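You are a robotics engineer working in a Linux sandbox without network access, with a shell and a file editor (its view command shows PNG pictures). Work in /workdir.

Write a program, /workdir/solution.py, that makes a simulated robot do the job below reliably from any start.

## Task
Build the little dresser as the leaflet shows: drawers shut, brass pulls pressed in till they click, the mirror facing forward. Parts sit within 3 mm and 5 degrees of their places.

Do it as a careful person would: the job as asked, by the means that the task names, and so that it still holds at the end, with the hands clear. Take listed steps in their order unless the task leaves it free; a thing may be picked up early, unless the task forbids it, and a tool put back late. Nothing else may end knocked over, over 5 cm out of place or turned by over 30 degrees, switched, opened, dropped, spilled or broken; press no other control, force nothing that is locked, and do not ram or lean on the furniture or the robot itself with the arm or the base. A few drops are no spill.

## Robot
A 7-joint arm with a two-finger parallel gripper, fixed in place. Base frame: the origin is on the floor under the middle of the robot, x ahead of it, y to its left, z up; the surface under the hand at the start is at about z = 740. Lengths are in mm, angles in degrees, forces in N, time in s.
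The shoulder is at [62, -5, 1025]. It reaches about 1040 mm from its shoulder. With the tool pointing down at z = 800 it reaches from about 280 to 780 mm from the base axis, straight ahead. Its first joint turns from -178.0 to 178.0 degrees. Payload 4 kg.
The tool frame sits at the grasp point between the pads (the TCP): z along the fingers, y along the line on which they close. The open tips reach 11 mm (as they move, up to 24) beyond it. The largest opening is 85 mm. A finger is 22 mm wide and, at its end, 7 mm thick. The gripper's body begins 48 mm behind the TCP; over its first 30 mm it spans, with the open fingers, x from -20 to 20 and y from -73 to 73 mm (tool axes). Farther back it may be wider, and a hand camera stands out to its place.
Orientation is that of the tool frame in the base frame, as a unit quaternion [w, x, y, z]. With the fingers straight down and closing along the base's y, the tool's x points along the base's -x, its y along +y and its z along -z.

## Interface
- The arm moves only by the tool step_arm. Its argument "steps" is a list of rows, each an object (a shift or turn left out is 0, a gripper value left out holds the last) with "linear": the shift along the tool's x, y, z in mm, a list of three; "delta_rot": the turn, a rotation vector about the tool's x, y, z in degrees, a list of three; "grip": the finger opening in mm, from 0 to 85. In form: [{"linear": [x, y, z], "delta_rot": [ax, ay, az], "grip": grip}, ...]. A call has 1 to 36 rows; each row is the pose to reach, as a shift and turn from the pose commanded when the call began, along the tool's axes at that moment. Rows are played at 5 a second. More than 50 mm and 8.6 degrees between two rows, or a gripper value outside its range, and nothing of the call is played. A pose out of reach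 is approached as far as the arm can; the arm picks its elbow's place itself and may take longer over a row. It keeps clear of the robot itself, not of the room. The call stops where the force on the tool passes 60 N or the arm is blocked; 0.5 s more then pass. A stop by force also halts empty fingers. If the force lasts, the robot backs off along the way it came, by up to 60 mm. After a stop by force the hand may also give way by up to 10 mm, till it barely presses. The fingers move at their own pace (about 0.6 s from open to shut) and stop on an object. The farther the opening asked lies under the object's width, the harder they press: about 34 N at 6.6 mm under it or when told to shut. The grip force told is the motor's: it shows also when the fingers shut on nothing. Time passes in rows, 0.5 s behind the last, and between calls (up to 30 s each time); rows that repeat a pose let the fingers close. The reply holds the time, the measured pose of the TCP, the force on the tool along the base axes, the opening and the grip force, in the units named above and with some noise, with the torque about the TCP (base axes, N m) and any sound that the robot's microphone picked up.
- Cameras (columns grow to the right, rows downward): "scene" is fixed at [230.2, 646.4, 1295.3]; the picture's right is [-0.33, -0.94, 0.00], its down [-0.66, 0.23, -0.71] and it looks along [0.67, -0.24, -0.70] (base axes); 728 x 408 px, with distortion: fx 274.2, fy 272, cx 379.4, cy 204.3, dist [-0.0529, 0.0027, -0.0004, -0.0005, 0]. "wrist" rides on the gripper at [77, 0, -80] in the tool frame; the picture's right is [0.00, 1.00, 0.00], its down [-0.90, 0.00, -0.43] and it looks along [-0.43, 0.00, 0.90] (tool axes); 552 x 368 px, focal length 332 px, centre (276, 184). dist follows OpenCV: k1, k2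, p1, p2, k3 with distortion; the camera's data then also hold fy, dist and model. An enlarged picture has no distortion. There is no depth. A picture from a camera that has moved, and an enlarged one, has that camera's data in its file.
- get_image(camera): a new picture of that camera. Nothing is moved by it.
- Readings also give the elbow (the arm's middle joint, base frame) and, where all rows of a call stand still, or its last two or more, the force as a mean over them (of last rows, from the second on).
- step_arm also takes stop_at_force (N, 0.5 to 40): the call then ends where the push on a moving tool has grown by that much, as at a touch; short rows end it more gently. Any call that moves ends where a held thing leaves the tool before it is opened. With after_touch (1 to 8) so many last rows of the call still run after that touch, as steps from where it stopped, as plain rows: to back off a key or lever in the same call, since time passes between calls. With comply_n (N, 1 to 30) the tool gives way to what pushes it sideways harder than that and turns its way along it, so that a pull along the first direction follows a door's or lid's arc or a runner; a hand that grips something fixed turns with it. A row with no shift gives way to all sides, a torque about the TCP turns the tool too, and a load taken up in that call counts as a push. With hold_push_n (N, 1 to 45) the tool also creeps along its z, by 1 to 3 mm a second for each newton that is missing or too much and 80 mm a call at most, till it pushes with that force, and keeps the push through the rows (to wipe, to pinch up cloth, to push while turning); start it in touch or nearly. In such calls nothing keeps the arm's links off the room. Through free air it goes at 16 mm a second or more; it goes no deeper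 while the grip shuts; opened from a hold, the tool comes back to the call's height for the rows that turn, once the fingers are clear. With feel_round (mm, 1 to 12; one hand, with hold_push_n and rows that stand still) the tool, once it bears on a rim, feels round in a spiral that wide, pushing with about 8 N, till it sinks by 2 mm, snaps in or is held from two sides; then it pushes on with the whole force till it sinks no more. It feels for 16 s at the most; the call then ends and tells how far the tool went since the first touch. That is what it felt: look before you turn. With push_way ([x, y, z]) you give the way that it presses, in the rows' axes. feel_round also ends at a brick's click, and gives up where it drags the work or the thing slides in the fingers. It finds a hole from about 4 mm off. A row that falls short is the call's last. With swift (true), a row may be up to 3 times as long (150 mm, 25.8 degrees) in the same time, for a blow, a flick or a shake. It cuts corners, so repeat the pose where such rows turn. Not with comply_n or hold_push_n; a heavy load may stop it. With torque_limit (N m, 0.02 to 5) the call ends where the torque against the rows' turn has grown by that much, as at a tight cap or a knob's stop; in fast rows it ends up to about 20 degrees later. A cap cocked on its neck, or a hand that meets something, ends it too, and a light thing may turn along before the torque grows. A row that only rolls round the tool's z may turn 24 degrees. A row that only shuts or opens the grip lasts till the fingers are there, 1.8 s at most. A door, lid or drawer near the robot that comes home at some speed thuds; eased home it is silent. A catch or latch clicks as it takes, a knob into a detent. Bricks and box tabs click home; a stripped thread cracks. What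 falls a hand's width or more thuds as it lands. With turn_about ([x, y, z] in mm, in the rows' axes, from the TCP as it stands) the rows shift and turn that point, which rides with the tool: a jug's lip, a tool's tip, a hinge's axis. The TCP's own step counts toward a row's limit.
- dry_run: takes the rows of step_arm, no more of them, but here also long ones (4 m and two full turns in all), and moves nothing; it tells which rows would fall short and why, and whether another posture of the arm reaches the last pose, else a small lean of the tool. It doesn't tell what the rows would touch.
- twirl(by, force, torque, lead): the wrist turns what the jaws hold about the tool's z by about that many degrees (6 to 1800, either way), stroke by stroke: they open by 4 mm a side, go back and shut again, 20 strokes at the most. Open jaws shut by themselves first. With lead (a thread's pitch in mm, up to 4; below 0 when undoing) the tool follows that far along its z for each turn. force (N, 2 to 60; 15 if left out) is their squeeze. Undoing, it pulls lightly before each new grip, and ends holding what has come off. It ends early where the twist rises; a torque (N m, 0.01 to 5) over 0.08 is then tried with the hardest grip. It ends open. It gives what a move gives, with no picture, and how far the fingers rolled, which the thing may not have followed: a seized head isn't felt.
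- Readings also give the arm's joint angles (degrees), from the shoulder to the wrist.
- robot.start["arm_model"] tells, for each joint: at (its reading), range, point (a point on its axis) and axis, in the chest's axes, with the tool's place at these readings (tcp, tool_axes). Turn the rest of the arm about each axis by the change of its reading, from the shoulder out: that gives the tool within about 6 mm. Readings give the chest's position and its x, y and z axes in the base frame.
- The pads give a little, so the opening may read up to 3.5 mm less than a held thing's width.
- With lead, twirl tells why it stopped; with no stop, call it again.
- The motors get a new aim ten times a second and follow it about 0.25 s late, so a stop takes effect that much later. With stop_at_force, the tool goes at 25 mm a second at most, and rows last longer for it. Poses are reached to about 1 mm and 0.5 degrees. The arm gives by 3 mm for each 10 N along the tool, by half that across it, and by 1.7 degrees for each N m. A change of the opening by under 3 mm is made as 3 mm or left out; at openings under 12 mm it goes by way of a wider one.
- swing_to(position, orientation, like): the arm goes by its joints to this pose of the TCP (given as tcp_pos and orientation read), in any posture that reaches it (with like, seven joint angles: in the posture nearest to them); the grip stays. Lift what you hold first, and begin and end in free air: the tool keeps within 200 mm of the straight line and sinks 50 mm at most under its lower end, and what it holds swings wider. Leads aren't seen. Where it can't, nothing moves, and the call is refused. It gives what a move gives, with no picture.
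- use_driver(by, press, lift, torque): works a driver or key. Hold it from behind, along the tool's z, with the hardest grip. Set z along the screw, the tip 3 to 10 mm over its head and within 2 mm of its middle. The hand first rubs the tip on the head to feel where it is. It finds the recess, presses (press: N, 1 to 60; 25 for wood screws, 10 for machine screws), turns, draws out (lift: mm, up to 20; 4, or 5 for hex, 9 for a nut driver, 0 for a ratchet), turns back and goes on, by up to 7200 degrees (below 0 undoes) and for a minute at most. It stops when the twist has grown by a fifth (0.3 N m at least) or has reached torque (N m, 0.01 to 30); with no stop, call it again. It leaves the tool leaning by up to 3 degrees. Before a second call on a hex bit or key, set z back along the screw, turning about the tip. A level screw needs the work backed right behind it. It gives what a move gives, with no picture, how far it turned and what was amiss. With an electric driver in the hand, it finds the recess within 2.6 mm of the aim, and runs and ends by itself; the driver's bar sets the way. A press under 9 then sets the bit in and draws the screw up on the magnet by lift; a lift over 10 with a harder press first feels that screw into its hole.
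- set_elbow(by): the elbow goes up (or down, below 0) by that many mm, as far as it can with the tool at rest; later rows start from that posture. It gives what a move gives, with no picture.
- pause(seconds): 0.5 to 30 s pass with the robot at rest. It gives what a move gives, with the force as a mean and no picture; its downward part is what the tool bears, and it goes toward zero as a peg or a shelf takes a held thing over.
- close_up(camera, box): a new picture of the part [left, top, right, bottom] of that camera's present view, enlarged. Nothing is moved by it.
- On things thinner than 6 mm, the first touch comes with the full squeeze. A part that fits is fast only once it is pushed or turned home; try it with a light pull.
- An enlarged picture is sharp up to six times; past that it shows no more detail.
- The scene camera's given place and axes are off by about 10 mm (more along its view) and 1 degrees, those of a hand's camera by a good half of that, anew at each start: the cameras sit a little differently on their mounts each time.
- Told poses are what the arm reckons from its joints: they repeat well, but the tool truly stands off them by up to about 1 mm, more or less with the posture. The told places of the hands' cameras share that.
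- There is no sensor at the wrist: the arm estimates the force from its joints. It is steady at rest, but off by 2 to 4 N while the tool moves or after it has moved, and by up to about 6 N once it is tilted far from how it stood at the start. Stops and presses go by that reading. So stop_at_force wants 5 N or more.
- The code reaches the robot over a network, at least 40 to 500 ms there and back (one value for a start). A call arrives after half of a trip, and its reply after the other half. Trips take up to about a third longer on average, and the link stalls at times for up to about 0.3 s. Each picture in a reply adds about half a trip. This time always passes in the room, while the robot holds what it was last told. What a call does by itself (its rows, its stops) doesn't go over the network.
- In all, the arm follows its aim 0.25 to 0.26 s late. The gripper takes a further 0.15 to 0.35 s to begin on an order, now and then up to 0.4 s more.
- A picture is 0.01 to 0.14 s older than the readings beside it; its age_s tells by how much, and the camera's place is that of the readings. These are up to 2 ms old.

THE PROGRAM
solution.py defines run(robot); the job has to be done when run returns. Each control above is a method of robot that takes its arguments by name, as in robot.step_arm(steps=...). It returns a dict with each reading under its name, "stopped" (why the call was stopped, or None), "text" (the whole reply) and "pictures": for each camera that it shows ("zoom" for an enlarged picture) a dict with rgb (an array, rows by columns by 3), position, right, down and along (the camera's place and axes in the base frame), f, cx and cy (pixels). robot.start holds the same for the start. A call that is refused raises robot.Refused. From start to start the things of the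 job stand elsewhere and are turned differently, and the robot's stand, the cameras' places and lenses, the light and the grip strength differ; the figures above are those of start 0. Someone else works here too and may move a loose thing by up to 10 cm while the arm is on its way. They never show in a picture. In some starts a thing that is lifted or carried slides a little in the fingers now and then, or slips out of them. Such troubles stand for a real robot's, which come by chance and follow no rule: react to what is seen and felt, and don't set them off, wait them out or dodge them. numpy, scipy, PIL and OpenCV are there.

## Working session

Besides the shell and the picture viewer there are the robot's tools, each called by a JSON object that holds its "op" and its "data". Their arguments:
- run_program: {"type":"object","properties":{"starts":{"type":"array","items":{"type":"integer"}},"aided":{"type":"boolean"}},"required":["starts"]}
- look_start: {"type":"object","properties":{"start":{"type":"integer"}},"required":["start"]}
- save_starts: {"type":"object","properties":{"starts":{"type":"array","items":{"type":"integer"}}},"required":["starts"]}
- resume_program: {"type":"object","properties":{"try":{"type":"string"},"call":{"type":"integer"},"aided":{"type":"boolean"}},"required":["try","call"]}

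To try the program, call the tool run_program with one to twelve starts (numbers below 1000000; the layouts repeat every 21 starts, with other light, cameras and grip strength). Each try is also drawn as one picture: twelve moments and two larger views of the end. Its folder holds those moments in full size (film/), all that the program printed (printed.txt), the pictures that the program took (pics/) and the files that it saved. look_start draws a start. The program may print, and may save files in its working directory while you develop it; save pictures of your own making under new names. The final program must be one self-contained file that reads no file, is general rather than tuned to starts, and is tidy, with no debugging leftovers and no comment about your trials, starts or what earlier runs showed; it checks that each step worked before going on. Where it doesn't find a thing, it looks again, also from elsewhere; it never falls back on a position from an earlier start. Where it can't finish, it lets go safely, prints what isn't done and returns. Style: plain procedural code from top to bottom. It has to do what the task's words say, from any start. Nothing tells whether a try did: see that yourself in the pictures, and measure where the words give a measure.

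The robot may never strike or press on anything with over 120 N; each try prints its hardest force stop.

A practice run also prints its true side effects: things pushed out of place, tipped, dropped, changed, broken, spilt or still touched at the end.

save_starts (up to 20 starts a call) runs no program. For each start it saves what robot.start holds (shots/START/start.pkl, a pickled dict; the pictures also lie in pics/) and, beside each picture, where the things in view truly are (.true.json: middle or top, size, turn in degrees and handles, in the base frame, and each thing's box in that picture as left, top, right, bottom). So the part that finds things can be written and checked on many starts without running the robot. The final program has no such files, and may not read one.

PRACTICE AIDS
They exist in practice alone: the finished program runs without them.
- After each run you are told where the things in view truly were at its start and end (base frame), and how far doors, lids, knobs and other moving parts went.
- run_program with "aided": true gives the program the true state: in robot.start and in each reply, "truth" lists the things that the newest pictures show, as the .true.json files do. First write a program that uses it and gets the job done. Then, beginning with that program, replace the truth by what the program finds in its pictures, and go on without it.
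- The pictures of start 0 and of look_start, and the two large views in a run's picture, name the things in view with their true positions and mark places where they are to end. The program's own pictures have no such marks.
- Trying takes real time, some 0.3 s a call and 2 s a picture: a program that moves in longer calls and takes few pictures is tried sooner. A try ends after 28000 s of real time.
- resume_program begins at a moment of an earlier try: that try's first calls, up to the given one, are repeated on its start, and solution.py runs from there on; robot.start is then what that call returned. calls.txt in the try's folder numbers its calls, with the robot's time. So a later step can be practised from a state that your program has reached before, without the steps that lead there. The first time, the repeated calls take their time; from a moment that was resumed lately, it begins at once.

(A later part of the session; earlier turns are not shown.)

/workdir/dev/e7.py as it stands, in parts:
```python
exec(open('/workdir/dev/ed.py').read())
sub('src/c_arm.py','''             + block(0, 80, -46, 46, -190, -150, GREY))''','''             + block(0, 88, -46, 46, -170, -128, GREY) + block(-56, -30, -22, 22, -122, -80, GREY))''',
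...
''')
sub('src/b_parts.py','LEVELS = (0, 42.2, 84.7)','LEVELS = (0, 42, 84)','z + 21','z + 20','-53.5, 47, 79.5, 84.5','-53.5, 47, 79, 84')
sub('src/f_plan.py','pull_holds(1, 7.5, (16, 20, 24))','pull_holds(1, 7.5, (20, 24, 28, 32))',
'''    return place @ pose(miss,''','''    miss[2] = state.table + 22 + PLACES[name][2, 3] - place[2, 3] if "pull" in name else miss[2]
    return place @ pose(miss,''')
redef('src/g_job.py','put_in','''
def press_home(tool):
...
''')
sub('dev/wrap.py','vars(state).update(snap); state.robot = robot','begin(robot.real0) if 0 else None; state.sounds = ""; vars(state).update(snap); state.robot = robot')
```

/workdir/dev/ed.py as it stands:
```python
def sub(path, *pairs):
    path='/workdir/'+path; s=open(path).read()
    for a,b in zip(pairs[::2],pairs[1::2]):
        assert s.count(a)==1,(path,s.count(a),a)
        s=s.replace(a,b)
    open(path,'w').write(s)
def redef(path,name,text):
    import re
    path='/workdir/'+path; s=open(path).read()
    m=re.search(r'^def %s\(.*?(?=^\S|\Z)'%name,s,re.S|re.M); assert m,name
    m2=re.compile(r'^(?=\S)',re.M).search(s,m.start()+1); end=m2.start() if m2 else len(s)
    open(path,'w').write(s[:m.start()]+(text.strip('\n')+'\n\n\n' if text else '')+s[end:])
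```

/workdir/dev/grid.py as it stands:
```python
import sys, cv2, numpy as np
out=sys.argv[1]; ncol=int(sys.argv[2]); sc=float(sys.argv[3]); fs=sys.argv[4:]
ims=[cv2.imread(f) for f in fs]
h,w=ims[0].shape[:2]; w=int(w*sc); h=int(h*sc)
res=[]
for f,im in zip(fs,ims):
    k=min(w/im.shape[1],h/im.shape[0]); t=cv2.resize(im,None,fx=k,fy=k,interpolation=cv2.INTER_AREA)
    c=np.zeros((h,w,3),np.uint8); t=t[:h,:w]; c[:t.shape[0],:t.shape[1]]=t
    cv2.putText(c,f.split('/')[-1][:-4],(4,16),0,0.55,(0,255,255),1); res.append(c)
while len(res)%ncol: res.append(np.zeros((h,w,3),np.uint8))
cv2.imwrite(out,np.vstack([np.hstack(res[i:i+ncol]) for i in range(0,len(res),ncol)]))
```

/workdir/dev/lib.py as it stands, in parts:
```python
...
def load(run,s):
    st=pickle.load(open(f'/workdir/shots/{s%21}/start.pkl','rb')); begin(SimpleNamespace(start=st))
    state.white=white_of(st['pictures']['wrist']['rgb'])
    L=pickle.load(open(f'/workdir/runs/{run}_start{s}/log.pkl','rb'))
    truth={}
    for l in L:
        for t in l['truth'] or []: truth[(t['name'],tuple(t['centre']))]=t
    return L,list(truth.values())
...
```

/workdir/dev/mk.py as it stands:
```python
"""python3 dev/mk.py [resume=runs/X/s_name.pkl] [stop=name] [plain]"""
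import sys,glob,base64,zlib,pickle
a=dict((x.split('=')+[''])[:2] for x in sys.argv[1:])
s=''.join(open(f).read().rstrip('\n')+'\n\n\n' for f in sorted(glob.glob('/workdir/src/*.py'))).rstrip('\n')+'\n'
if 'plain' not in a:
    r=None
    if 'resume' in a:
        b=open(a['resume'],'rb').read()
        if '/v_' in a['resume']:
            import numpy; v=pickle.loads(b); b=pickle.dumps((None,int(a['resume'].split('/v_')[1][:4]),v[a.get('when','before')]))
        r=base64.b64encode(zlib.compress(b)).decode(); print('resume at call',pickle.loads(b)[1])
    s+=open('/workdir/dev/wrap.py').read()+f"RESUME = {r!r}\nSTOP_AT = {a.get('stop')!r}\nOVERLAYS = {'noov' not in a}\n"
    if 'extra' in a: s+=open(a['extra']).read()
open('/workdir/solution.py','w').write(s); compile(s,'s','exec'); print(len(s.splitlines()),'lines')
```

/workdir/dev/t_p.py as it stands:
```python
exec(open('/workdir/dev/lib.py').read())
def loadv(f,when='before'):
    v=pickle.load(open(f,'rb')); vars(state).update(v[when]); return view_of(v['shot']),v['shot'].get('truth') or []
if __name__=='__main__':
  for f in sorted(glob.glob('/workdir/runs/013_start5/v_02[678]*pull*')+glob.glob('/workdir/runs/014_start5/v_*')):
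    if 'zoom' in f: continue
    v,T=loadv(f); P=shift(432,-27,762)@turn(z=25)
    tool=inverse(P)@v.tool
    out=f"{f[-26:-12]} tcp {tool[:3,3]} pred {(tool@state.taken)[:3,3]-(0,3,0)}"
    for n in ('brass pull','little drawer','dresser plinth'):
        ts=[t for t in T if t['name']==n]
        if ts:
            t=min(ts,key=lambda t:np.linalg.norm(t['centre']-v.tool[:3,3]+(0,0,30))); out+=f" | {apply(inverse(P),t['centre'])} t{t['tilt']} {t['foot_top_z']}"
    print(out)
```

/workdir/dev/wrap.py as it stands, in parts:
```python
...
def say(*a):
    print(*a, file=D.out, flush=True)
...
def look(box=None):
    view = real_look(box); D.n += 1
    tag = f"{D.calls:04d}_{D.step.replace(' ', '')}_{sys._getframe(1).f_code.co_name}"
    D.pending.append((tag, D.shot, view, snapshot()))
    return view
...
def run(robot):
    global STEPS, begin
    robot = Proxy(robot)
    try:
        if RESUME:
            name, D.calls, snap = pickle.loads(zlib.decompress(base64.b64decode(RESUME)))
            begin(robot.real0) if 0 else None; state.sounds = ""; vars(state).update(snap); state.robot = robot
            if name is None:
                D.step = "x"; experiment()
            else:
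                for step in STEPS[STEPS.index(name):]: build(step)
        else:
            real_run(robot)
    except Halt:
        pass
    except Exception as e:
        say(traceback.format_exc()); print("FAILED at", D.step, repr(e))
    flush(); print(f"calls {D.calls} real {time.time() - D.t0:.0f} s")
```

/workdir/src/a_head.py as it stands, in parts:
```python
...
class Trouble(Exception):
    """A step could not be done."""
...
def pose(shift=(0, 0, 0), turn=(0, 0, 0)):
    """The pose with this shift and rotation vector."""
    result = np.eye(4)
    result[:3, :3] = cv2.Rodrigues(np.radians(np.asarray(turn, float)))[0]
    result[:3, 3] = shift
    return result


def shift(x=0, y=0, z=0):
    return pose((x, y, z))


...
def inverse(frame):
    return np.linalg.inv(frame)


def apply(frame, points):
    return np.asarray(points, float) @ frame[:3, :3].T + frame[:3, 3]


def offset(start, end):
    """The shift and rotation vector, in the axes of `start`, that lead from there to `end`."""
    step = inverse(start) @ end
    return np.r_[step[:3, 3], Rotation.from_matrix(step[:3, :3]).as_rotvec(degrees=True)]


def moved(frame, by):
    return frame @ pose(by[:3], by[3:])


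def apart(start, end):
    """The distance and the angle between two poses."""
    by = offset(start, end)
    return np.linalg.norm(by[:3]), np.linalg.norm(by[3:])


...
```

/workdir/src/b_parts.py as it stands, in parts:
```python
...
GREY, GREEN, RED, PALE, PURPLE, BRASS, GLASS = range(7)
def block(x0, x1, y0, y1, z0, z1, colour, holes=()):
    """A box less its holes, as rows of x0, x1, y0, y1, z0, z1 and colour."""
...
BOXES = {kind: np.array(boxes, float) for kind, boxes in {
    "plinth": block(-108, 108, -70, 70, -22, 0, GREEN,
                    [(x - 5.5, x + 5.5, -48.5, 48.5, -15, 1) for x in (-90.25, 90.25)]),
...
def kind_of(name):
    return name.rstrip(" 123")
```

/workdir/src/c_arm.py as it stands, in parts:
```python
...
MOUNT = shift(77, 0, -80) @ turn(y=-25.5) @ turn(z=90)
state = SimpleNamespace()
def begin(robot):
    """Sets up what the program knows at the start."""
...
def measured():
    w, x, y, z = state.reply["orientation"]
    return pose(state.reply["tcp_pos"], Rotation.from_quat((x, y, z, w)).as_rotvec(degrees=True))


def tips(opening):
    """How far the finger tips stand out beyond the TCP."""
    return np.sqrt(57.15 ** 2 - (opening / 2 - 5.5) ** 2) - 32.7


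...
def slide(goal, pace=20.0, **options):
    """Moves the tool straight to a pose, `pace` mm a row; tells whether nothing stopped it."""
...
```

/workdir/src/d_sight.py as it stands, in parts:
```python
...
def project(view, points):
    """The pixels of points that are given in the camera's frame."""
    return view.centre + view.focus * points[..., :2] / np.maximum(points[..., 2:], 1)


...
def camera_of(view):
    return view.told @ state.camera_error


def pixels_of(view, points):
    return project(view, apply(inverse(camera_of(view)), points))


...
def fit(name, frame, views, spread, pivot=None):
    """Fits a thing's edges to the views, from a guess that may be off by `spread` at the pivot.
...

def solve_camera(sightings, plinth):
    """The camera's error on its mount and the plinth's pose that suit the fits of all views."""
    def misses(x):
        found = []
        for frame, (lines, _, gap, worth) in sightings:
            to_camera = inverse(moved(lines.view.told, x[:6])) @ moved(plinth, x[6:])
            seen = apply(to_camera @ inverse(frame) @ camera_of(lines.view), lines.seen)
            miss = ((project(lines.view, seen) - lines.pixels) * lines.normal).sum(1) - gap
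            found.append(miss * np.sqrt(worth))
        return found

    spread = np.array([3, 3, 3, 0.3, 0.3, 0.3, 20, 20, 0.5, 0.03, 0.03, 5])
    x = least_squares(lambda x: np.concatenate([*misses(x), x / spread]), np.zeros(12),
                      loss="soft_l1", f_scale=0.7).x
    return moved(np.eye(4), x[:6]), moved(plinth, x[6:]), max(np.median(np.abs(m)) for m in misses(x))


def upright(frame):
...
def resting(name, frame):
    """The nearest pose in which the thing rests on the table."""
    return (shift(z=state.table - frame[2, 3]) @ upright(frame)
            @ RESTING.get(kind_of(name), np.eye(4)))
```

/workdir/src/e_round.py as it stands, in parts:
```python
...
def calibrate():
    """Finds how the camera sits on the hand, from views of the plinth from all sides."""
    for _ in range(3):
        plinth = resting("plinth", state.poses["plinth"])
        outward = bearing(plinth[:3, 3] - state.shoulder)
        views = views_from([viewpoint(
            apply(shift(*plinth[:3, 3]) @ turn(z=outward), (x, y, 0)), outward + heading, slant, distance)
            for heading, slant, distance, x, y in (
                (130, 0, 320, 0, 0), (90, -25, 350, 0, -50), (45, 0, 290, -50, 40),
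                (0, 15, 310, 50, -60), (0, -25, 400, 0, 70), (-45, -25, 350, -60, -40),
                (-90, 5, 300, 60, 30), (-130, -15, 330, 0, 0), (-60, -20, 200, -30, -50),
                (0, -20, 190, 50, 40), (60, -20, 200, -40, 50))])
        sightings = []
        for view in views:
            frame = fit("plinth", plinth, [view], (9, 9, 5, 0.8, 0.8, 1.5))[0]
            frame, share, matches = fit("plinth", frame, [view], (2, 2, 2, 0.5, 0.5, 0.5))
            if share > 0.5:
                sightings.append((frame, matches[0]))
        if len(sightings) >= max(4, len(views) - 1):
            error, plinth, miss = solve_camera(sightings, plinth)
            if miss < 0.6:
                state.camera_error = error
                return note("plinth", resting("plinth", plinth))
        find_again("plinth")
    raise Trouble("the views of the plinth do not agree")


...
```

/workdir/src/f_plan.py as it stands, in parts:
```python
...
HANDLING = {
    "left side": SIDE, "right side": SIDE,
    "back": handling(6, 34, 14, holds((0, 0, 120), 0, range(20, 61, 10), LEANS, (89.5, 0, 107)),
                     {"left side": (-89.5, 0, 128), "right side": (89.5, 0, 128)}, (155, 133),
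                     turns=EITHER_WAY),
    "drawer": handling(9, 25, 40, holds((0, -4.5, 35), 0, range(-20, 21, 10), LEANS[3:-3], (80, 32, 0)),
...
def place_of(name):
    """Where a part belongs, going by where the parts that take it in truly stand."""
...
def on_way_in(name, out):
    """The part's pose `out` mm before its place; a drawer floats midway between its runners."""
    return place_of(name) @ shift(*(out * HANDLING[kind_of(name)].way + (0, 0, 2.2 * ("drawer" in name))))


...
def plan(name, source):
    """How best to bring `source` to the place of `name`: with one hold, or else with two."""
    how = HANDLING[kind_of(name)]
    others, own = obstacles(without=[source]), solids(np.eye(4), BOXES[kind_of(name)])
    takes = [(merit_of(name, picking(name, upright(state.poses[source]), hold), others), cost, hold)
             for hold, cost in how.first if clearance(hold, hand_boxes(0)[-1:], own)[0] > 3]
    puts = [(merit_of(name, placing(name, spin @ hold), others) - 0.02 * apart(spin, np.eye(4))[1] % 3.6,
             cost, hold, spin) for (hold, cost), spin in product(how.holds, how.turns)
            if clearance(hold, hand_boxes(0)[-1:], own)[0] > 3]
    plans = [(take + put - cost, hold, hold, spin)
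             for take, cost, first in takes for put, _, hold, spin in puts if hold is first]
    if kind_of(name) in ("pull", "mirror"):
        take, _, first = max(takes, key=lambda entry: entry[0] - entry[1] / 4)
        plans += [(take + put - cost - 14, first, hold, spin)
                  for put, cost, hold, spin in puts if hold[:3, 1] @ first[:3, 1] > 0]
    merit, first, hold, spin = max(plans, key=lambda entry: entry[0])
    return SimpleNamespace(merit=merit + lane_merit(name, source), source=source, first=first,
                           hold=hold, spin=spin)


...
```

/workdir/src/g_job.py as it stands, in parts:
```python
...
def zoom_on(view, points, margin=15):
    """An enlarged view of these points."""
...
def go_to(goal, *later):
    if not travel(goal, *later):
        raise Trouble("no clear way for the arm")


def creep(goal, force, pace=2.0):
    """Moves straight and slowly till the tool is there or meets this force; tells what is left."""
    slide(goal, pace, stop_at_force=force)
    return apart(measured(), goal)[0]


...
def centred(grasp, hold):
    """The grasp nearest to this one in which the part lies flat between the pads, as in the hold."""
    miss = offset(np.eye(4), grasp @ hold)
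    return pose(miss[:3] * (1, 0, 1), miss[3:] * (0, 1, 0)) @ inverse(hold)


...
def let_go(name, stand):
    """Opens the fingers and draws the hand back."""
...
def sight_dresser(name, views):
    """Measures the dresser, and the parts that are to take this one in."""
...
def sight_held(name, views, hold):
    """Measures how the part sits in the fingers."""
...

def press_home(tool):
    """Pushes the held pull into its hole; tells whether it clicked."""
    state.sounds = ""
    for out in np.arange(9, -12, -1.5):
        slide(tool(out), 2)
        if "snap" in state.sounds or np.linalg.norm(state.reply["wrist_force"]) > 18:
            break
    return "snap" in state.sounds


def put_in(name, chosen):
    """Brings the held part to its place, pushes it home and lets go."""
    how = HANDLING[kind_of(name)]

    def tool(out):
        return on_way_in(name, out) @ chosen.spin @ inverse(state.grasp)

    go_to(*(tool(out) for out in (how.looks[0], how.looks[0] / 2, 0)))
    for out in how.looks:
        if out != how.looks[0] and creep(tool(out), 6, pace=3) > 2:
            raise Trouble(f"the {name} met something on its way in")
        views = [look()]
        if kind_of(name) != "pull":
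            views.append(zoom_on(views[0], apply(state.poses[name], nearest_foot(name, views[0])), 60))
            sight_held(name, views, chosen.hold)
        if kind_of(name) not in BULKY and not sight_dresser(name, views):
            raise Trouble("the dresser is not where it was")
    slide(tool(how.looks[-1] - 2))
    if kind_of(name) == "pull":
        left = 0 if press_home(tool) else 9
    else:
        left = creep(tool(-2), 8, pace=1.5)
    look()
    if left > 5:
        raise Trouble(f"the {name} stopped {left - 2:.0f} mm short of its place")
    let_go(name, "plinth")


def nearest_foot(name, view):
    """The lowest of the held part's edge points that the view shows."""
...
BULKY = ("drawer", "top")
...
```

View /workdir/dev/g1.png

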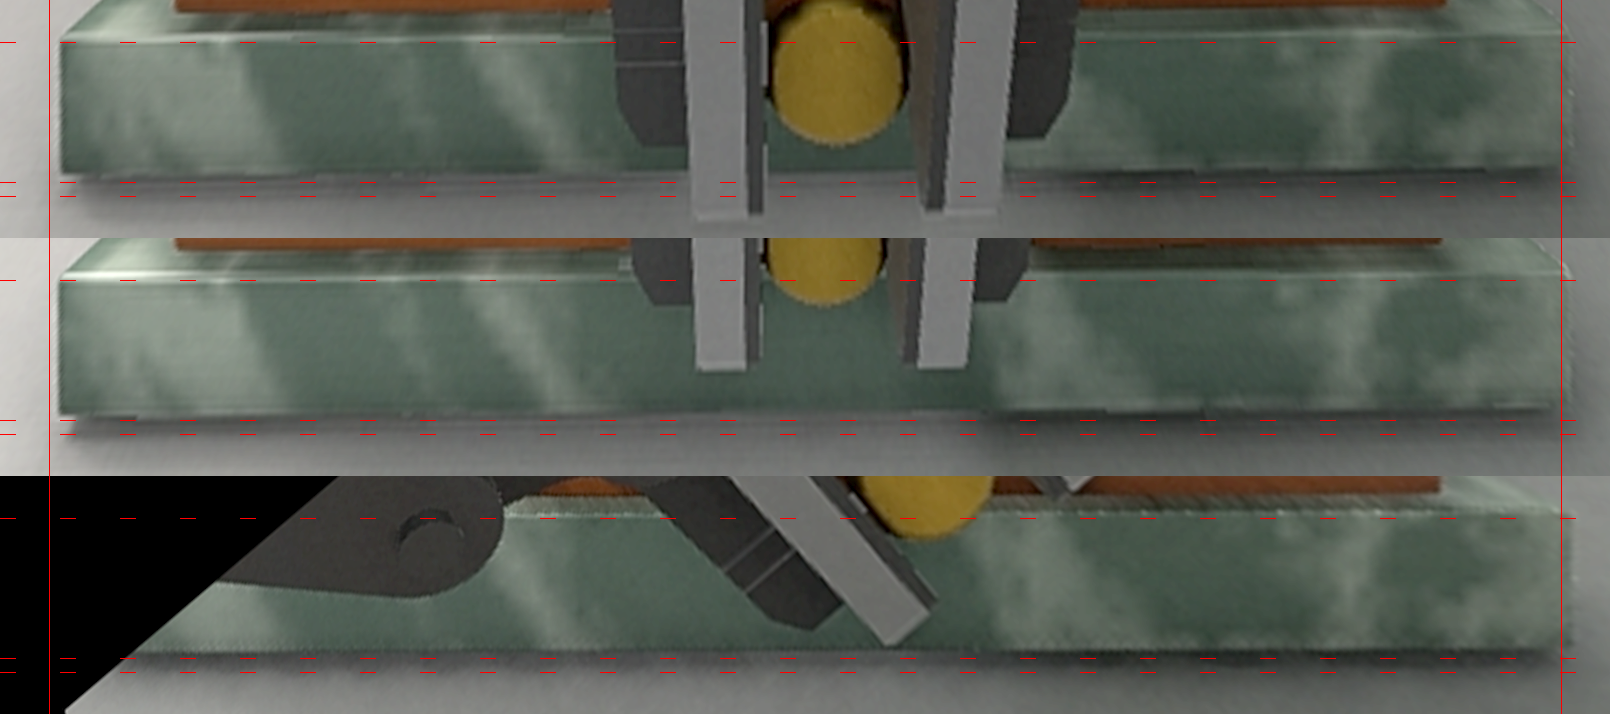

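```bash
cd /workdir && cat > dev/e8.py <<'E'
exec(open('/workdir/dev/ed.py').read())
sub('src/b_parts.py','block(-108, 108, -70, 70, -22, 0, GREEN','block(-108, 108, -70, 70, -20, 0, GREEN')
redef('src/d_sight.py','solve_camera','''
def pad_rays(view):
    """The camera's rays to the lines where the dark rubber of each pad meets its light back."""
    opening = state.reply["gripper_width"]
    rays = []
    for side in (-1, 1):
        y, z = np.meshgrid(side * (opening / 2 + np.arange(-1.5, 4, 0.1)), tips(opening) - np.arange(10, 30))
        pixels = pixels_of(view, apply(view.tool, np.stack([np.full(y.shape, 11), y, z], 2)))
        light = cv2.remap(view.rgb.mean(2), pixels.astype(np.float32), None, cv2.INTER_CUBIC).mean(0)
        pixel = np.average(pixels[10], axis=0, weights=np.maximum(np.gradient(light), 1e-3) ** 3)
        rays.append([*(pixel - view.centre) / view.focus, 1])
    return np.array(rays)


def solve_camera(sightings, plinth, pads=None):
    """The camera's error on its mount and the plinth's pose that suit the fits of all views.

    With the rays to the pads, those also come to lie evenly on both sides of the tool.
    """
    def misses(x):
        found = []
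        for frame, (lines, _, gap, worth) in sightings:
            to_camera = inverse(moved(lines.view.told, x[:6])) @ moved(plinth, x[6:])
            seen = apply(to_camera @ inverse(frame) @ camera_of(lines.view), lines.seen)
            miss = ((project(lines.view, seen) - lines.pixels) * lines.normal).sum(1) - gap
            found.append(miss * np.sqrt(worth))
        return found

    def lopsided(x):
        camera = moved(MOUNT, x[:6])
        rays = pads @ camera[:3, :3].T
        return camera[1, 3] + (11 - camera[0, 3]) * (rays[:, 1] / rays[:, 0]).mean()

    spread = np.array([3, 3, 3, 0.3, 0.3, 0.3, 20, 20, 0.5, 0.03, 0.03, 5])
    x = least_squares(lambda x: np.r_[(*misses(x), x / spread, 0 if pads is None else 300 * lopsided(x))],
                      np.zeros(12), loss="soft_l1", f_scale=0.7).x
    return moved(np.eye(4), x[:6]), moved(plinth, x[6:]), max(np.median(np.abs(m)) for m in misses(x))
''')
E
python3 dev/e8.py; cat > dev/t_cal.py <<'E'
exec(open('/workdir/dev/t_p.py').read().split("if __name__")[0])
for run in sys.argv[1:]:
    fs=sorted(glob.glob(f'/workdir/runs/{run}/v_*prep*'))
    VS=[]
    for f in fs:
        v=pickle.load(open(f,'rb'))
        if v['before']['unseen']==0: VS.append(f)
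    views=[loadv(f) for f in VS]; T=[t for _,ts in views for t in ts if 'plinth' in t['name']][0]; views=[v for v,_ in views]
    plinth=resting('plinth',state.poses['plinth']); sight=[]
    for view in views:
        frame = fit("plinth", plinth, [view], (9, 9, 5, 0.8, 0.8, 1.5))[0]
        frame, share, matches = fit("plinth", frame, [view], (2, 2, 2, 0.5, 0.5, 0.5))
        if share > 0.5: sight.append((frame, matches[0]))
    e,p,m=solve_camera(sight,plinth)
    state.camera_error=e; pads=pad_rays(views[-1]); 
    def pp(e):
        c=MOUNT@e; r=pads@c[:3,:3].T; return (c[:3,3]+r*((11-c[0,3])/r[:,:1]))[:,1]
    state.camera_error=np.eye(4)
    e2,p2,m2=solve_camera(sight,plinth,pads)
    print(run,len(sight),len(views),state.reply['gripper_width'])
    for e,p,m in((e,p,m),(e2,p2,m2)): print('   ',offset(np.eye(4),e),p[:3,3]-T['centre']-(0,0,11),round(m,2),pp(e))
E
python3 dev/t_cal.py 013_start0 013_start5 011_start13 011_start16 010_start2 010_start4 010_start8
```

```text
013_start0 11 11 85.1
    [ 5.39 -6.29  1.94 -0.2   0.24  0.22] [ 0.72  0.01 -0.67] 0.38 [-44.97  44.16]
    [ 5.97 -6.22  1.96 -0.18  0.14  0.22] [ 0.74 -0.06 -0.7 ] 0.45 [-44.53  44.53]
013_start5 10 10 85.3
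    [ 4.98  3.43  2.29 -0.03 -0.2  -0.35] [0.98 0.85 0.69] 0.34 [-45.05  43.73]
    [ 6.02  3.29  2.54 -0.05 -0.39 -0.3 ] [0.94 0.71 0.46] 0.39 [-44.41  44.41]Traceback (most recent call last):
  File "/workdir/dev/t_cal.py", line 8, in <module>
    views=[loadv(f) for f in VS]; T=[t for _,ts in views for t in ts if 'plinth' in t['name']][0]; views=[v for v,_ in views]
                                    ~~~~~~~~~~~~~~~~~~~~~~~~~~~~~~~~~~~~~~~~~~~~~~~~~~~~~~~~~~^^^
IndexError: list index out of range
```

```bash
cd /workdir && cat > dev/e8.py <<'E'
exec(open('/workdir/dev/ed.py').read())
redef('src/d_sight.py','pad_rays','''
def pad_middle(view):
    """How far beside the TCP the pads' middle shows, by the lines where rubber and metal meet."""
    opening = state.reply["gripper_width"]
    lines = []
    for side in (-1, 1):
        y, z = np.meshgrid(side * (opening / 2 + np.arange(-1, 4.5, 0.1)),
                           tips(opening) - np.arange(10, 30))
        pixels = pixels_of(view, apply(view.tool, np.stack([np.full(y.shape, 11), y, z], 2)))
        light = cv2.remap(view.rgb.mean(2), pixels.astype(np.float32), None, cv2.INTER_CUBIC).mean(0)
        lines.append(np.average(y[0], weights=np.maximum(np.gradient(light), 1e-3) ** 3))
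    return np.mean(lines)
''')
redef('src/d_sight.py','solve_camera','''
def solve_camera(sightings, plinth):
    """The camera's error on its mount and the plinth's pose that suit the fits of all views."""
    def misses(x):
        found = []
        for frame, (lines, _, gap, worth) in sightings:
            to_camera = inverse(moved(lines.view.told, x[:6])) @ moved(plinth, x[6:])
            seen = apply(to_camera @ inverse(frame) @ camera_of(lines.view), lines.seen)
            miss = ((project(lines.view, seen) - lines.pixels) * lines.normal).sum(1) - gap
            found.append(miss * np.sqrt(worth))
        return found

    spread = np.array([3, 3, 3, 0.3, 0.3, 0.3, 20, 20, 0.5, 0.03, 0.03, 5])
    x = least_squares(lambda x: np.concatenate([*misses(x), x / spread]), np.zeros(12),
                      loss="soft_l1", f_scale=0.7).x
    return moved(np.eye(4), x[:6]), moved(plinth, x[6:]), max(np.median(np.abs(m)) for m in misses(x))
''')
sub('src/e_round.py','''                state.camera_error = error
''','''                state.camera_error = error
                state.pad_middle = np.median([pad_middle(view) for view in views])
''')
sub('src/g_job.py','pose(miss[:3] * (1, 0, 1), miss[3:]','pose((miss[0], state.pad_middle, miss[2]), miss[3:]')
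sub('src/f_plan.py',"- 0.02 * apart(spin, np.eye(4))[1] % 3.6,\n             cost, hold, spin)","- 6 * abs(spin[0, 2]),\n             cost, hold, spin)")
sub('dev/wrap.py','begin(robot.real0) if 0 else None; state.sounds = ""','state.sounds = ""; state.pad_middle = -0.65')
E
python3 dev/e8.py; cat > dev/t1.py <<'E'
exec(open('/workdir/dev/t_p.py').read().split("if __name__")[0])
for run in ('013_start0','013_start5'):
    for f in sorted(glob.glob(f'runs/{run}/v_*'))[12::3]:
        v,T=loadv(f,'after')
        if v.focus<400: print(f[-30:-4],state.reply['gripper_width'],round(pad_middle(v),2),end=' | ')
    print()
E
python3 dev/t1.py | sed 's/[a-z0-9_\/]*v_//g'
```

```text
0045_prep_views_from 85.1 -0.55 | 0057_prep_views_from 85.1 0.15 | 0066_prep_views_from 85.1 -0.56 | 0077_rightside_sight_stock 60.5 -0.34 | 0093_rightside_put_in 9.9 -0.39 | 0114_leftside_put_in 9.9 -0.94 | 0121_leftside_check 26.4 -0.35 | 0138_back_put_in 6.1 0.68 | 0154_drawer1_views_from 33.9 -0.36 | 0184_drawer2_views_from 24.8 -0.36 | 0211_drawer3_views_from 24.8 -0.34 | 0241_top_views_from 24.8 -0.36 | 
0047_prep_views_from 85.3 0.81 | 0058_prep_views_from 85.3 1.3 | 0067_prep_views_from 85.3 1.22 | 0088_rightside_put_in 9.9 -1.41 | 0095_rightside_check 26.4 -0.82 | 0111_leftside_put_in 9.9 -1.13 | 0126_back_sight_stock 60.3 -0.84 | 0144_back_put_in 6.1 -0.86 | 0156_drawer1_sight_stock 60.0 -0.82 | 0170_drawer1_put_in 8.7 -1.4 | 0181_drawer2_sight_stock 60.9 -0.8 | 0195_drawer2_put_in 8.7 -1.5 | 0206_drawer3_sight_stock 60.9 -0.8 | 0220_drawer3_put_in 8.7 -1.33 | 0231_top_sight_stock 60.9 -0.8 | 0244_top_put_in 22.0 -0.85 | 0251_top_check 40.3 -0.83 | 0266_pull1_change_hold 15.9 -0.81 | 0279_pull1_put_in 15.9 -0.87 | 
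```

```bash
cd /workdir && cat > dev/e9.py <<'E'
exec(open('/workdir/dev/ed.py').read())
redef('src/g_job.py','press_home','''
def still_out(name):
    """How far the held part still is from its place, along its way in."""
    middle = apply(inverse(place_of(name)) @ measured() @ state.grasp, (0, 0, 0))
    return middle @ HANDLING[kind_of(name)].way


def press_home(name, tool):
    """Pushes the held pull into its hole; tells whether it clicked."""
    state.sounds = ""
    for out in np.arange(9, -12, -1.5):
        slide(tool(out), 2)
        say("      out", out, round(still_out(name), 1), state.reply["ft_torque"])
        if "snap" in state.sounds or np.linalg.norm(state.reply["wrist_force"]) > 14 or (out < 1 and still_out(name) > 6):
            break
    return "snap" in state.sounds


NUDGES = [(0, 0)] + [(reach * np.sin(angle), -reach * np.cos(angle))
                     for reach, count in ((1.5, 6), (2.8, 10))
                     for angle in np.arange(count) * (count // 2 + 2) * 2 * np.pi / count]
''')
redef('src/g_job.py','put_in','''
def put_in(name, chosen):
    """Brings the held part to its place, pushes it home and lets go."""
    how = HANDLING[kind_of(name)]
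    aside = np.zeros(3)

    def tool(out):
        return on_way_in(name, out) @ shift(*aside) @ chosen.spin @ inverse(state.grasp)

    go_to(*(tool(out) for out in (how.looks[0], how.looks[0] / 2, 0)))
    for out in how.looks:
        if out != how.looks[0] and creep(tool(out), 6, pace=3) > 2:
            raise Trouble(f"the {name} met something on its way in")
        views = [look()]
        if kind_of(name) != "pull":
            views.append(zoom_on(views[0], apply(state.poses[name], nearest_foot(name, views[0])), 60))
            sight_held(name, views, chosen.hold)
        if kind_of(name) not in BULKY and not sight_dresser(name, views):
            raise Trouble("the dresser is not where it was")
    for aside[how.way == 0] in NUDGES[:7]:
        slide(tool(how.looks[-1] - 2))
        if press_home(name, tool) if kind_of(name) == "pull" else creep(tool(-2), 8, pace=1.5) < 5:
            look()
            return let_go(name, "plinth")
        slide(tool(how.looks[-1] - 2), 3)
        look()
    raise Trouble(f"the {name} does not go into its place")
''')
sub('src/g_job.py','''[(0, 0)] + [(reach * np.sin(angle), -reach * np.cos(angle))
                     for reach, count in ((1.5, 6), (2.8, 10))
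                     for angle in np.arange(count) * (count // 2 + 2) * 2 * np.pi / count]''','''[(0, 0), (0, -1.5), (0, 1.5), (1.3, -0.7), (-1.3, -0.7), (1.3, 0.7), (-1.3, 0.7)]''')
E
python3 dev/e9.py; python3 dev/t_plan.py 5 2>&1 | tail -40; python3 dev/mk.py resume=runs/013_start5/s_pull1.pkl
```

```text
5 r373 f -61 re   -2(-5) le   -2(-5) bk   -2(0) d1   -9(15) d2   -1(0) d3   -1(0) tp    0(0) p1  -33(-28*) p2  -30(-20*) p3  -30(-20*) p1   -2(15) p2   -2(15) mr   -1(0)
5 r373 f 119 re   -2(-5) le   -2(-5) bk   -2(0) d1  -14(15) d2   -1(0) d3   -1(0) tp    0(0) p1  -33(-28*) p2  -30(-20*) p3  -30(-20*) p1   -2(15) p2   -2(15) mr   -1(0)
8.840412139892578
resume at call 251
1469 lines
```

{"op": "resume_program", "data": {"try": "013_start5", "call": 251, "aided": true}}

```text
start 5: the program ran to its end; ended at 1013 s after 210 calls; force stops 0; side effects: none; picture: runs/018_start5/film.png
truly, at the start (base frame, mm): dresser plinth middle [432.0, -27.0, 751.0], turned 25.0 degrees; left dresser side middle [567.0, 210.0, 821.0], turned -95.0 degrees; right dresser side middle [563.0, 153.0, 821.0], turned -95.0 degrees; back panel middle [571.0, 281.0, 810.0], turned -5.0 degrees; little drawer middle [318.0, -283.0, 760.0], turned -89.0 degrees; little drawer middle [479.0, -275.0, 760.0], turned -97.0 degrees; little drawer middle [465.0, -477.0, 760.0], turned 172.0 degrees; dresser top middle [345.0, 332.0, 758.0], turned 79.0 degrees; mirror post middle [670.0, -283.0, 793.0], turned -60.0 degrees; mirror post middle [695.0, -326.0, 793.0], turned -60.0 degrees; framed mirror middle [576.0, 341.0, 796.0], turned -5.0 degrees; brass pull middle [695.0, -117.0, 755.0], turned -114.0 degrees; brass pull middle [662.0, -190.0,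 755.0], turned -114.0 degrees; panel rack middle [568.0, 245.0, 750.0], turned -95.0 degrees; knob holder middle [679.0, -154.0, 746.0], turned -114.0 degrees; dresser leaflet middle [835.0, -98.0, 873.0], turned -90.0 degrees
truly, at the end (base frame, mm): dresser plinth middle [432.0, -27.0, 751.0], turned 25.0 degrees; left dresser side middle [352.0, -60.0, 822.0], turned 25.0 degrees; right dresser side middle [509.0, 14.0, 822.0], turned 25.0 degrees; back panel middle [409.0, 22.0, 825.0], turned 25.0 degrees; dresser top middle [431.0, -25.0, 908.0], turned 25.0 degrees; mirror post middle [352.0, -21.0, 947.0], turned 26.0 degrees; mirror post middle [479.0, 38.0, 947.0], turned 26.0 degrees; framed mirror middle [415.0, 8.0, 976.0], turned 25.0 degrees; panel rack middle [568.0, 246.0, 750.0], turned -95.0 degrees
calls 461 real 527 s
```

```bash
cd /workdir && cat runs/018_start5/trace.txt | grep -v -E "^.#[0-9]+ (take|change_hold|squeeze|let_go)" | awk '/press_home/{printf "%s ",$0; next}1' | sed 's/press_home \[[^]]*\] at//; s/w 1[56].[0-9] *//' | cut -c1-150
```

```text
== pull 1 from call 251, real 0 s
 v257 pull holder refine 0.83/245 0.6 -0.4 0.3 -0.0 0.0 0.0 e 0.2 0.0 0.3 -0.1
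 v258 pull 1 _stock 0.56/89 -0.4 -0.5 -0.0 0.0 -0.0 -0.0 e 0.1 0.0 0.3 -0.1
 v280 plinth resser 0.89/202 -0.2 -0.5 0.1 -0.0 0.1 -1.2 e 1.5 -0.4 1.7 -0.5
 v280 drawer 1 resser 0.95/47 -0.4 -0.5 0.1 -0.0 0.0 0.0 e 0.8 0.2 1.0 -0.6
 #281 put_in [-15.3   2.3   7.6] at [474.3, -117.7, 802.3] F [ 1  1 -2] 
 v282 plinth resser 0.93/284 0.0 0.2 0.1 0.0 0.0 0.3 e 1.5 -0.2 1.9 -0.2
 v282 drawer 1 resser 0.97/93 -0.2 -0.3 0.0 0.1 -0.0 -0.1 e 0.9 0.0 1.3 -0.4
 #283 put_in [-1.5  0.2  1.1] at [472.8, -116.5, 802.1] F [ 1  0 -2] 
 #284  [471.9, -115.8, 802.2] F [ 1  0 -2] out 9.0 9.0 [0.16, 0.22, -0.04]
 #285  [472.2, -114.3, 802.2] F [ 0  1 -1] out 7.5 7.8 [0.01, -0.02, -0.02]
 #286  [471.8, -113.8, 802.5] F [ 2  0 -2] out 6.0 7.2 [-0.07, -0.06, 0.04]
 #287  [471.1, -111.4, 802.4] F [ 1  2 -1] out 4.5 4.7 [-0.05, 0.06, 0.14]
 #288  [470.3, -110.4, 802.6] F [ 2  2 -1] out 3.0 3.4 [-0.02, 0.1, 0.21]
 #289  [469.6, -109.0, 802.6] F [ 3  1 -2] out 1.5 1.9 [0.05, 0.18, 0.17]
!#290  [469.3, -108.4, 802.7] F [4 0 0] out 0.0 1.2 [0.08, 0.24, 0.15]
!#291  [469.1, -107.3, 802.6] F [ 3 -1 -1] {'heard': 'snap'}       out -1.5 0.2 [0.02, 0.17, 0.1]
 v295 plinth resser 0.82/417 -0.3 0.8 -0.2 0.1 0.1 0.2 e 1.2 0.6 1.7 0.0
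 v295 drawer 1 resser 0.98/140 -0.2 0.0 0.1 0.0 0.0 0.0 e 0.9 -0.5 1.1 -0.2
 v295 pull 1 check 0.34/25 1.0 0.7 0.8 -0.1 -0.1 0.2 e 1.9 0.7 -0.2 0.2
   placed pull 1 [ 0.07  0.06  0.12 -0.07  0.35  0.18]
== pull 2 from call 295, real 95 s
 v301 pull holder refine 0.91/225 -0.4 -0.1 0.7 -0.0 0.0 0.1 e -0.1 -0.1 0.7 -0.0
 v302 pull 2 _stock 0.58/91 -0.2 -0.4 -0.0 0.0 -0.0 -0.3 e -0.3 -0.5 0.7 -0.3
 v324 plinth resser 0.92/337 -0.2 -0.2 0.1 -0.0 0.1 0.2 e 0.9 0.5 1.8 0.2
 v324 drawer 2 resser 0.78/24 0.0 -0.0 0.2 -0.0 -0.0 0.1 e -0.7 0.9 0.5 0.4
 #325 put_in [-16.6  -0.8   6.1] at [473.3, -114.0, 843.9] F [ 1  2 -2] 
 v326 plinth resser 0.83/431 0.2 -0.1 -0.1 0.1 -0.1 -0.1 e 1.1 0.4 1.6 0.1
 v326 drawer 2 resser 0.95/77 0.7 -1.3 0.4 0.1 -0.0 -0.3 e 0.3 -0.7 0.9 -0.1
 #327 put_in [-1.  -0.3  0.3] at [473.2, -112.6, 843.9] F [ 2  0 -2] 
 #328  [472.6, -112.1, 843.5] F [ 1  2 -1] out 9.0 8.7 [-0.16, 0.29, -0.06]
 #329  [472.9, -110.5, 843.7] F [ 0  1 -1] out 7.5 7.3 [-0.19, 0.14, -0.05]
 #330  [471.4, -109.1, 844.2] F [ 2  2 -2] out 6.0 5.4 [-0.08, 0.38, 0.0]
 #331  [471.0, -108.0, 844.3] F [ 2  2 -3] out 4.5 4.3 [-0.03, 0.43, 0.1]
 #332  [470.8, -106.7, 844.2] F [ 1  2 -2] out 3.0 3.0 [-0.06, 0.42, 0.14]
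 #333  [469.9, -105.6, 844.0] F [ 2  2 -1] out 1.5 1.6 [-0.17, 0.36, 0.08]
!#334  [469.4, -104.1, 844.6] F [ 2  0 -1] {'heard': 'snap'}       out 0.0 0.1 [-0.04, 0.19, -0.03]
 v338 plinth resser 0.80/535 -0.0 0.6 0.1 -0.1 -0.0 0.0 e 1.1 0.9 1.7 0.1
 v338 drawer 2 resser 0.97/135 -0.3 0.5 -0.1 0.1 0.0 -0.0 e 0.9 0.0 1.0 -0.1
 v338 pull 2 check 0.38/24 0.5 0.7 0.6 -0.1 -0.1 0.1 e 1.0 0.4 -0.4 0.2
   placed pull 2 [ 0.88 -0.11 -0.1  -0.06  0.37  0.05]
== pull 3 from call 338, real 192 s
 v344 pull holder refine 0.95/213 0.1 -0.2 0.9 -0.0 0.0 -0.1 e -0.1 -0.3 0.9 -0.1
 v345 pull 3 _stock 0.64/92 -0.1 -0.4 -0.0 0.0 0.0 0.5 e 0.1 0.1 0.9 0.4
 v367 plinth resser 0.85/441 0.3 -0.4 0.0 -0.1 0.1 0.1 e 1.3 0.5 1.7 0.2
 v367 drawer 3 resser 0.57/9 0.0 -0.1 -0.1 0.0 0.0 -0.0 e 0.8 1.8 0.1 0.1
 #368 put_in [-16.8  -0.9   6. ] at [473.1, -113.9, 886.0] F [ 0  1 -3] 
 v369 plinth resser 0.81/557 -0.3 0.1 -0.1 0.1 -0.1 0.0 e 1.1 0.6 1.6 0.2
 v369 drawer 3 resser 0.93/76 0.2 -1.4 0.4 -0.0 -0.0 0.3 e 0.4 0.2 0.3 0.4
 #370 put_in [-0.7  0.2  0.4] at [472.2, -113.1, 885.6] F [ 2  1 -2] 
 #371  [472.5, -111.9, 885.6] F [ 0  1 -3] out 9.0 8.6 [-0.15, 0.03, 0.03]
 #372  [471.7, -111.2, 885.9] F [ 0  0 -2] out 7.5 7.6 [-0.08, 0.05, -0.05]
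 #373  [471.3, -109.6, 886.1] F [ 0 -1 -1] out 6.0 6.0 [0.08, 0.09, 0.0]
 #374  [470.4, -108.6, 886.0] F [ 2 -1  1] out 4.5 4.7 [0.15, 0.15, 0.1]
 #375  [469.8, -106.7, 886.2] F [ 2 -1  2] out 3.0 2.7 [0.07, 0.02, 0.06]
 #376  [469.1, -105.7, 886.2] F [1 1 0] out 1.5 1.5 [0.0, 0.03, -0.06]
 #377  [468.9, -104.9, 886.3] F [ 1 -2  2] out 0.0 0.8 [0.1, 0.03, -0.15]
!#378  [468.3, -104.0, 886.7] F [ 1 -2  2] {'heard': 'snap'}       out -1.5 -0.3 [0.06, 0.05, -0.11]
 v382 plinth resser 0.81/712 0.2 0.3 0.0 -0.1 -0.2 0.1 e 1.3 0.9 1.6 0.3
 v382 drawer 3 resser 0.96/118 0.2 0.6 0.4 -0.0 0.0 -0.2 e 1.2 -0.1 0.7 0.3
 v382 pull 3 check 0.38/25 0.1 1.1 1.0 -0.2 0.0 -0.0 e 1.8 1.5 -0.0 0.3
   placed pull 3 [ 0.43  0.45  0.24 -0.08  0.58 -0.  ]
== post 1 from call 382, real 307 s
 v387 post holder refine 0.79/209 -1.4 0.1 0.5 0.1 -0.1 0.2 e 0.2 0.3 0.5 0.5
 v388 post 1 _stock 0.87/218 -0.3 -0.1 -0.1 -0.1 0.1 -0.1 e -0.4 0.8 0.4 0.5
 v399 post 1 t_held 0.94/167 -0.9 -0.7 0.5 -0.6 0.1 0.0 e -0.6 -1.4 -0.8 0.1
 v399 plinth resser 0.73/582 0.3 -0.7 0.6 -0.0 -0.2 0.3 e 1.7 0.2 2.2 0.6
 v399 top resser 0.75/494 -0.0 0.1 0.1 -0.0 -0.1 0.0 e 0.1 0.8 1.1 0.3
 #400 put_in [ 1.   0.3 22.2] at [353.1, -19.7, 1007.7] F [-1  2 -1] w 11.9  
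 v402 post 1 t_held 0.92/171 -1.0 -0.7 0.6 -0.6 0.1 0.0 e -0.5 -1.4 -1.7 0.6 tilt 1
 v402 plinth resser 0.85/608 -0.1 -0.2 -0.2 -0.0 0.0 0.0 e 1.6 -0.0 2.0 0.7
 v402 top resser 0.86/494 0.0 0.0 -0.0 -0.0 0.0 0.0 e 0.1 0.7 0.9 0.4
 #403 put_in [-0.4  0.1  1.6] at [352.9, -19.6, 1006.9] F [-1  2  0] w 11.9  
 #404 put_in [ 0.1  0.2 17. ] at [353.7, -20.1, 989.9] F [1 0 1] w 11.9  
 v408 plinth resser 0.83/415 0.5 0.5 0.1 -0.0 -0.1 -0.3 e 2.1 0.4 2.1 0.4
 v408 top resser 0.81/274 0.1 0.0 -0.0 0.0 -0.0 0.0 e 1.3 0.9 1.0 0.1
 v408 post 1 check 0.90/61 -0.3 -0.1 -0.1 -0.0 -0.2 0.1 e 0.2 -0.2 0.6 -0.5
   placed post 1 [0.89 1.53 0.71 0.17 0.68 0.06]
== post 2 from call 408, real 377 s
 v414 post holder refine 0.69/124 -0.5 -0.2 0.1 0.0 0.0 -0.1 e -0.3 0.1 0.1 0.4
 v415 post 2 _stock 0.67/172 0.5 0.0 -0.0 0.0 -0.3 0.0 e -0.1 0.9 0.1 0.5
 v425 post 2 t_held 0.95/143 -0.8 -0.7 -0.0 -0.3 0.1 -0.1 e -0.9 -1.1 -0.4 0.2
 v425 plinth resser 0.84/515 -0.6 -0.6 -0.4 -0.1 0.1 -0.1 e 1.5 -0.2 1.7 0.3
 v425 top resser 0.91/395 0.1 0.0 -0.0 0.0 0.0 -0.0 e 0.9 0.4 0.6 -0.0
 #426 put_in [-3.9  0.2 23.5] at [480.1, 39.2, 1007.7] F [ 0  2 -1] w 11.9  
 v428 post 2 t_held 0.94/147 -1.1 -0.6 0.3 -0.3 0.2 -0.0 e -0.5 -1.4 -0.9 0.2 tilt 1
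 v428 plinth resser 0.91/501 -0.2 -0.4 0.1 -0.1 -0.0 0.1 e 1.2 -0.6 1.8 0.4
 v428 top resser 0.95/386 0.0 -0.1 0.0 0.0 0.0 0.0 e 0.7 0.1 0.7 0.1
 #429 put_in [-0.1  0.   1.3] at [479.8, 39.4, 1006.6] F [-1  3 -1] w 11.9  
 #430 put_in [-3.   0.1 16.7] at [479.5, 39.1, 989.6] F [2 1 0] w 11.9  
 v434 plinth resser 0.88/361 -0.1 0.9 -0.1 0.1 0.1 0.3 e 1.2 0.3 1.7 0.6
 v434 top resser 0.83/178 0.0 0.1 -0.0 -0.0 -0.0 0.0 e 0.4 0.0 0.5 0.4
 v434 post 2 check 0.70/46 -0.1 -0.0 -0.0 0.2 0.2 -0.3 e 0.0 0.5 0.5 -0.6
   placed post 2 [ 1.19  0.94 -0.94  0.53  0.95 -0.27]
== mirror from call 434, real 444 s
 v439 rack refine 0.81/605 0.2 0.5 0.9 -0.0 0.0 0.0 e -1.3 1.2 0.9 0.8
 v440 mirror _stock 0.87/391 0.0 1.0 0.0 0.7 0.0 -0.1 e 0.3 1.4 0.9 0.7
 v449 mirror t_held 0.99/375 -0.5 -0.3 0.3 0.5 -0.3 0.1 e -0.1 1.5 -0.9 -0.1
 v449 plinth resser 0.81/416 0.0 0.4 -0.3 -0.1 0.1 -0.1 e 1.2 0.7 1.4 0.6
 v449 post 1 resser 0.59/17 0.0 0.0 0.0 0.1 -0.0 -0.2 e -0.1 0.3 0.1 -0.6
 v449 post 2 resser 0.85/45 0.1 -0.0 0.0 -0.1 -0.1 0.3 e 0.4 1.1 0.1 -0.4
 #450 put_in [ 0.8 -0.2 14. ] at [424.2, 12.0, 1102.4] F [1 3 0] w 8.1  
 v452 mirror t_held 0.98/435 -1.0 -0.8 0.1 0.3 0.3 0.6 e 0.0 2.1 -0.4 -0.0 tilt 1
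 v452 plinth resser 0.84/390 -0.1 0.3 -0.3 -0.1 0.0 -0.0 e 1.0 1.0 1.1 0.5
 v452 post 1 resser 0.00/0 0.0 -0.0 0.0 0.0 -0.0 0.0 e -0.1 0.9 -0.3 -0.6
 v452 post 2 resser 0.83/44 -0.0 0.0 -0.0 0.0 0.2 -0.7 e 0.6 1.6 -0.3 -1.2
 #453 put_in [ 1.  -1.1 56. ] at [425.0, 12.6, 1046.6] F [ 0  2 -2] w 8.1  
 v455 mirror t_held 0.99/422 -0.3 -0.7 0.2 0.5 0.1 0.6 e 0.8 1.4 -0.6 -1.0 tilt 1
 v455 plinth resser 0.68/400 0.5 -0.6 -0.2 -0.1 -0.3 -0.2 e 1.6 0.3 0.9 0.3
 v455 post 1 resser 0.00/0 -0.0 -0.0 -0.0 -0.0 0.0 -0.0 e -0.3 1.0 -0.9 -0.9
 v455 post 2 resser 0.85/50 -0.0 0.0 -0.0 -0.0 0.0 0.8 e 0.3 1.1 -0.3 -0.6
 #456 put_in [-1.2 -0.5  3. ] at [423.8, 12.8, 1043.9] F [ 0  2 -1] w 8.1  
!#457 put_in [ 0.1 -0.2 22. ] at [424.7, 12.6, 1026.0] F [ 0  3 -1] w 8.1 stopped in row 17: touch 
 v461 plinth resser 0.88/407 -0.2 -0.4 -0.1 0.1 0.0 0.4 e 1.4 -0.0 0.8 0.7
 v461 post 1 resser 0.75/32 -0.0 -0.0 -0.0 0.0 -0.5 -0.1 e -1.1 -0.2 -0.9 -0.5
 v461 post 2 resser 0.78/15 0.0 0.0 0.0 -0.1 0.5 0.1 e 0.5 1.1 -0.4 -0.1
 v461 mirror check 0.89/180 -0.0 -0.2 0.0 0.3 0.0 0.3 e 0.3 0.4 -2.6 0.7
   placed mirror [ 1.37  1.08 -0.12  0.76  0.92  0.03]
```

View /workdir/runs/018_start5/film.png

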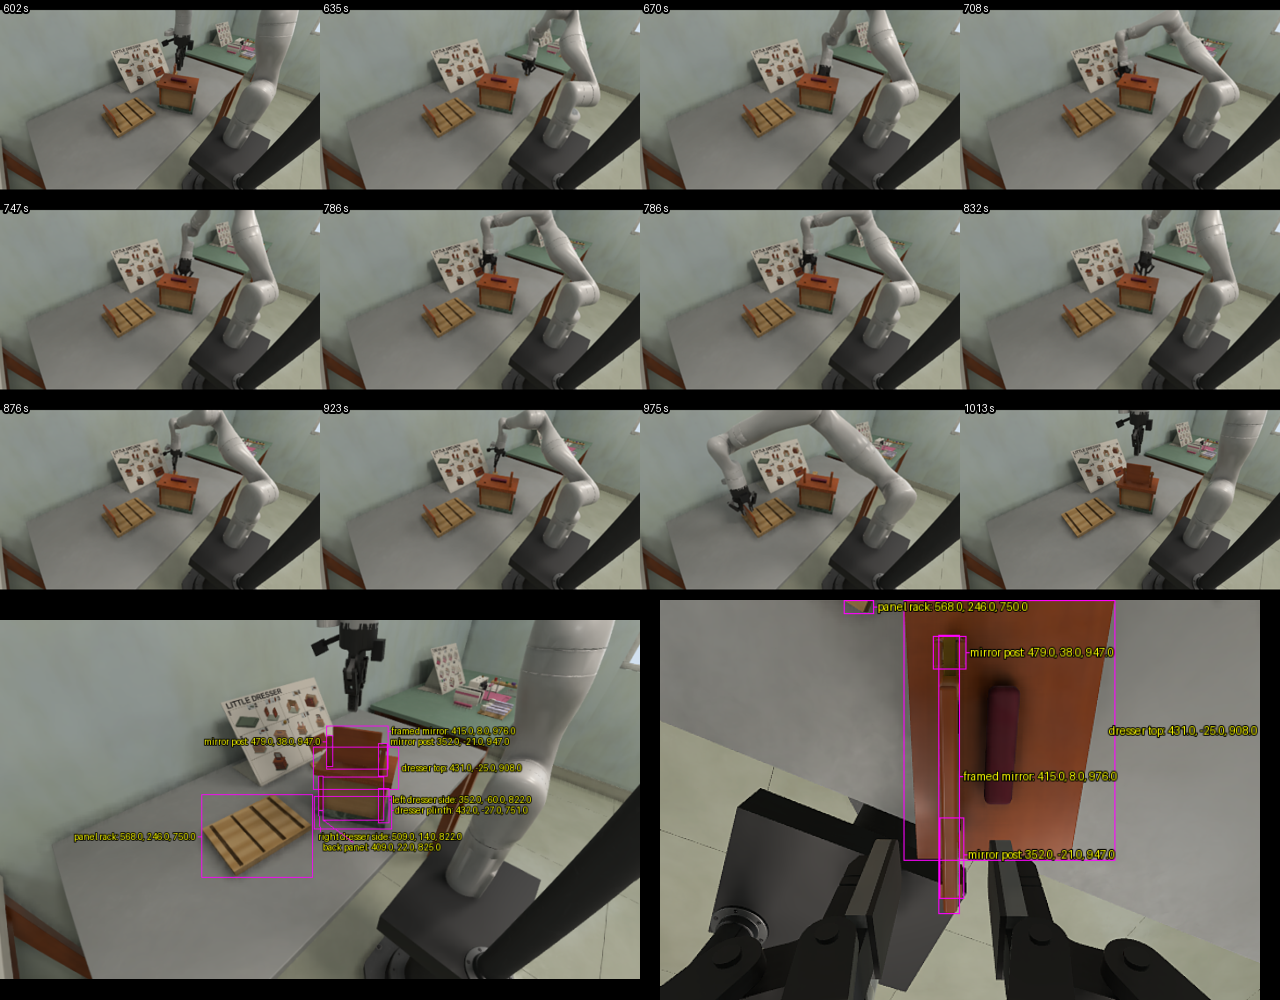

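```bash
cd /workdir && ls runs/018_start5/o_04[345]*; python3 dev/grid.py dev/g1.png 2 0.7 runs/018_start5/o_0440* runs/018_start5/o_0455* runs/018_start5/o_0458* runs/018_start5/o_0388*
```

```text
runs/018_start5/o_0431_post2_put_in.jpg
runs/018_start5/o_0434_post2_check.jpg
runs/018_start5/o_0439_mirror_sight_stock.jpg
runs/018_start5/o_0440_mirror_zoom_on.jpg
runs/018_start5/o_0448_mirror_put_in.jpg
runs/018_start5/o_0449_mirror_zoom_on.jpg
runs/018_start5/o_0451_mirror_put_in.jpg
runs/018_start5/o_0452_mirror_zoom_on.jpg
runs/018_start5/o_0454_mirror_put_in.jpg
runs/018_start5/o_0455_mirror_zoom_on.jpg
runs/018_start5/o_0458_mirror_put_in.jpg
```

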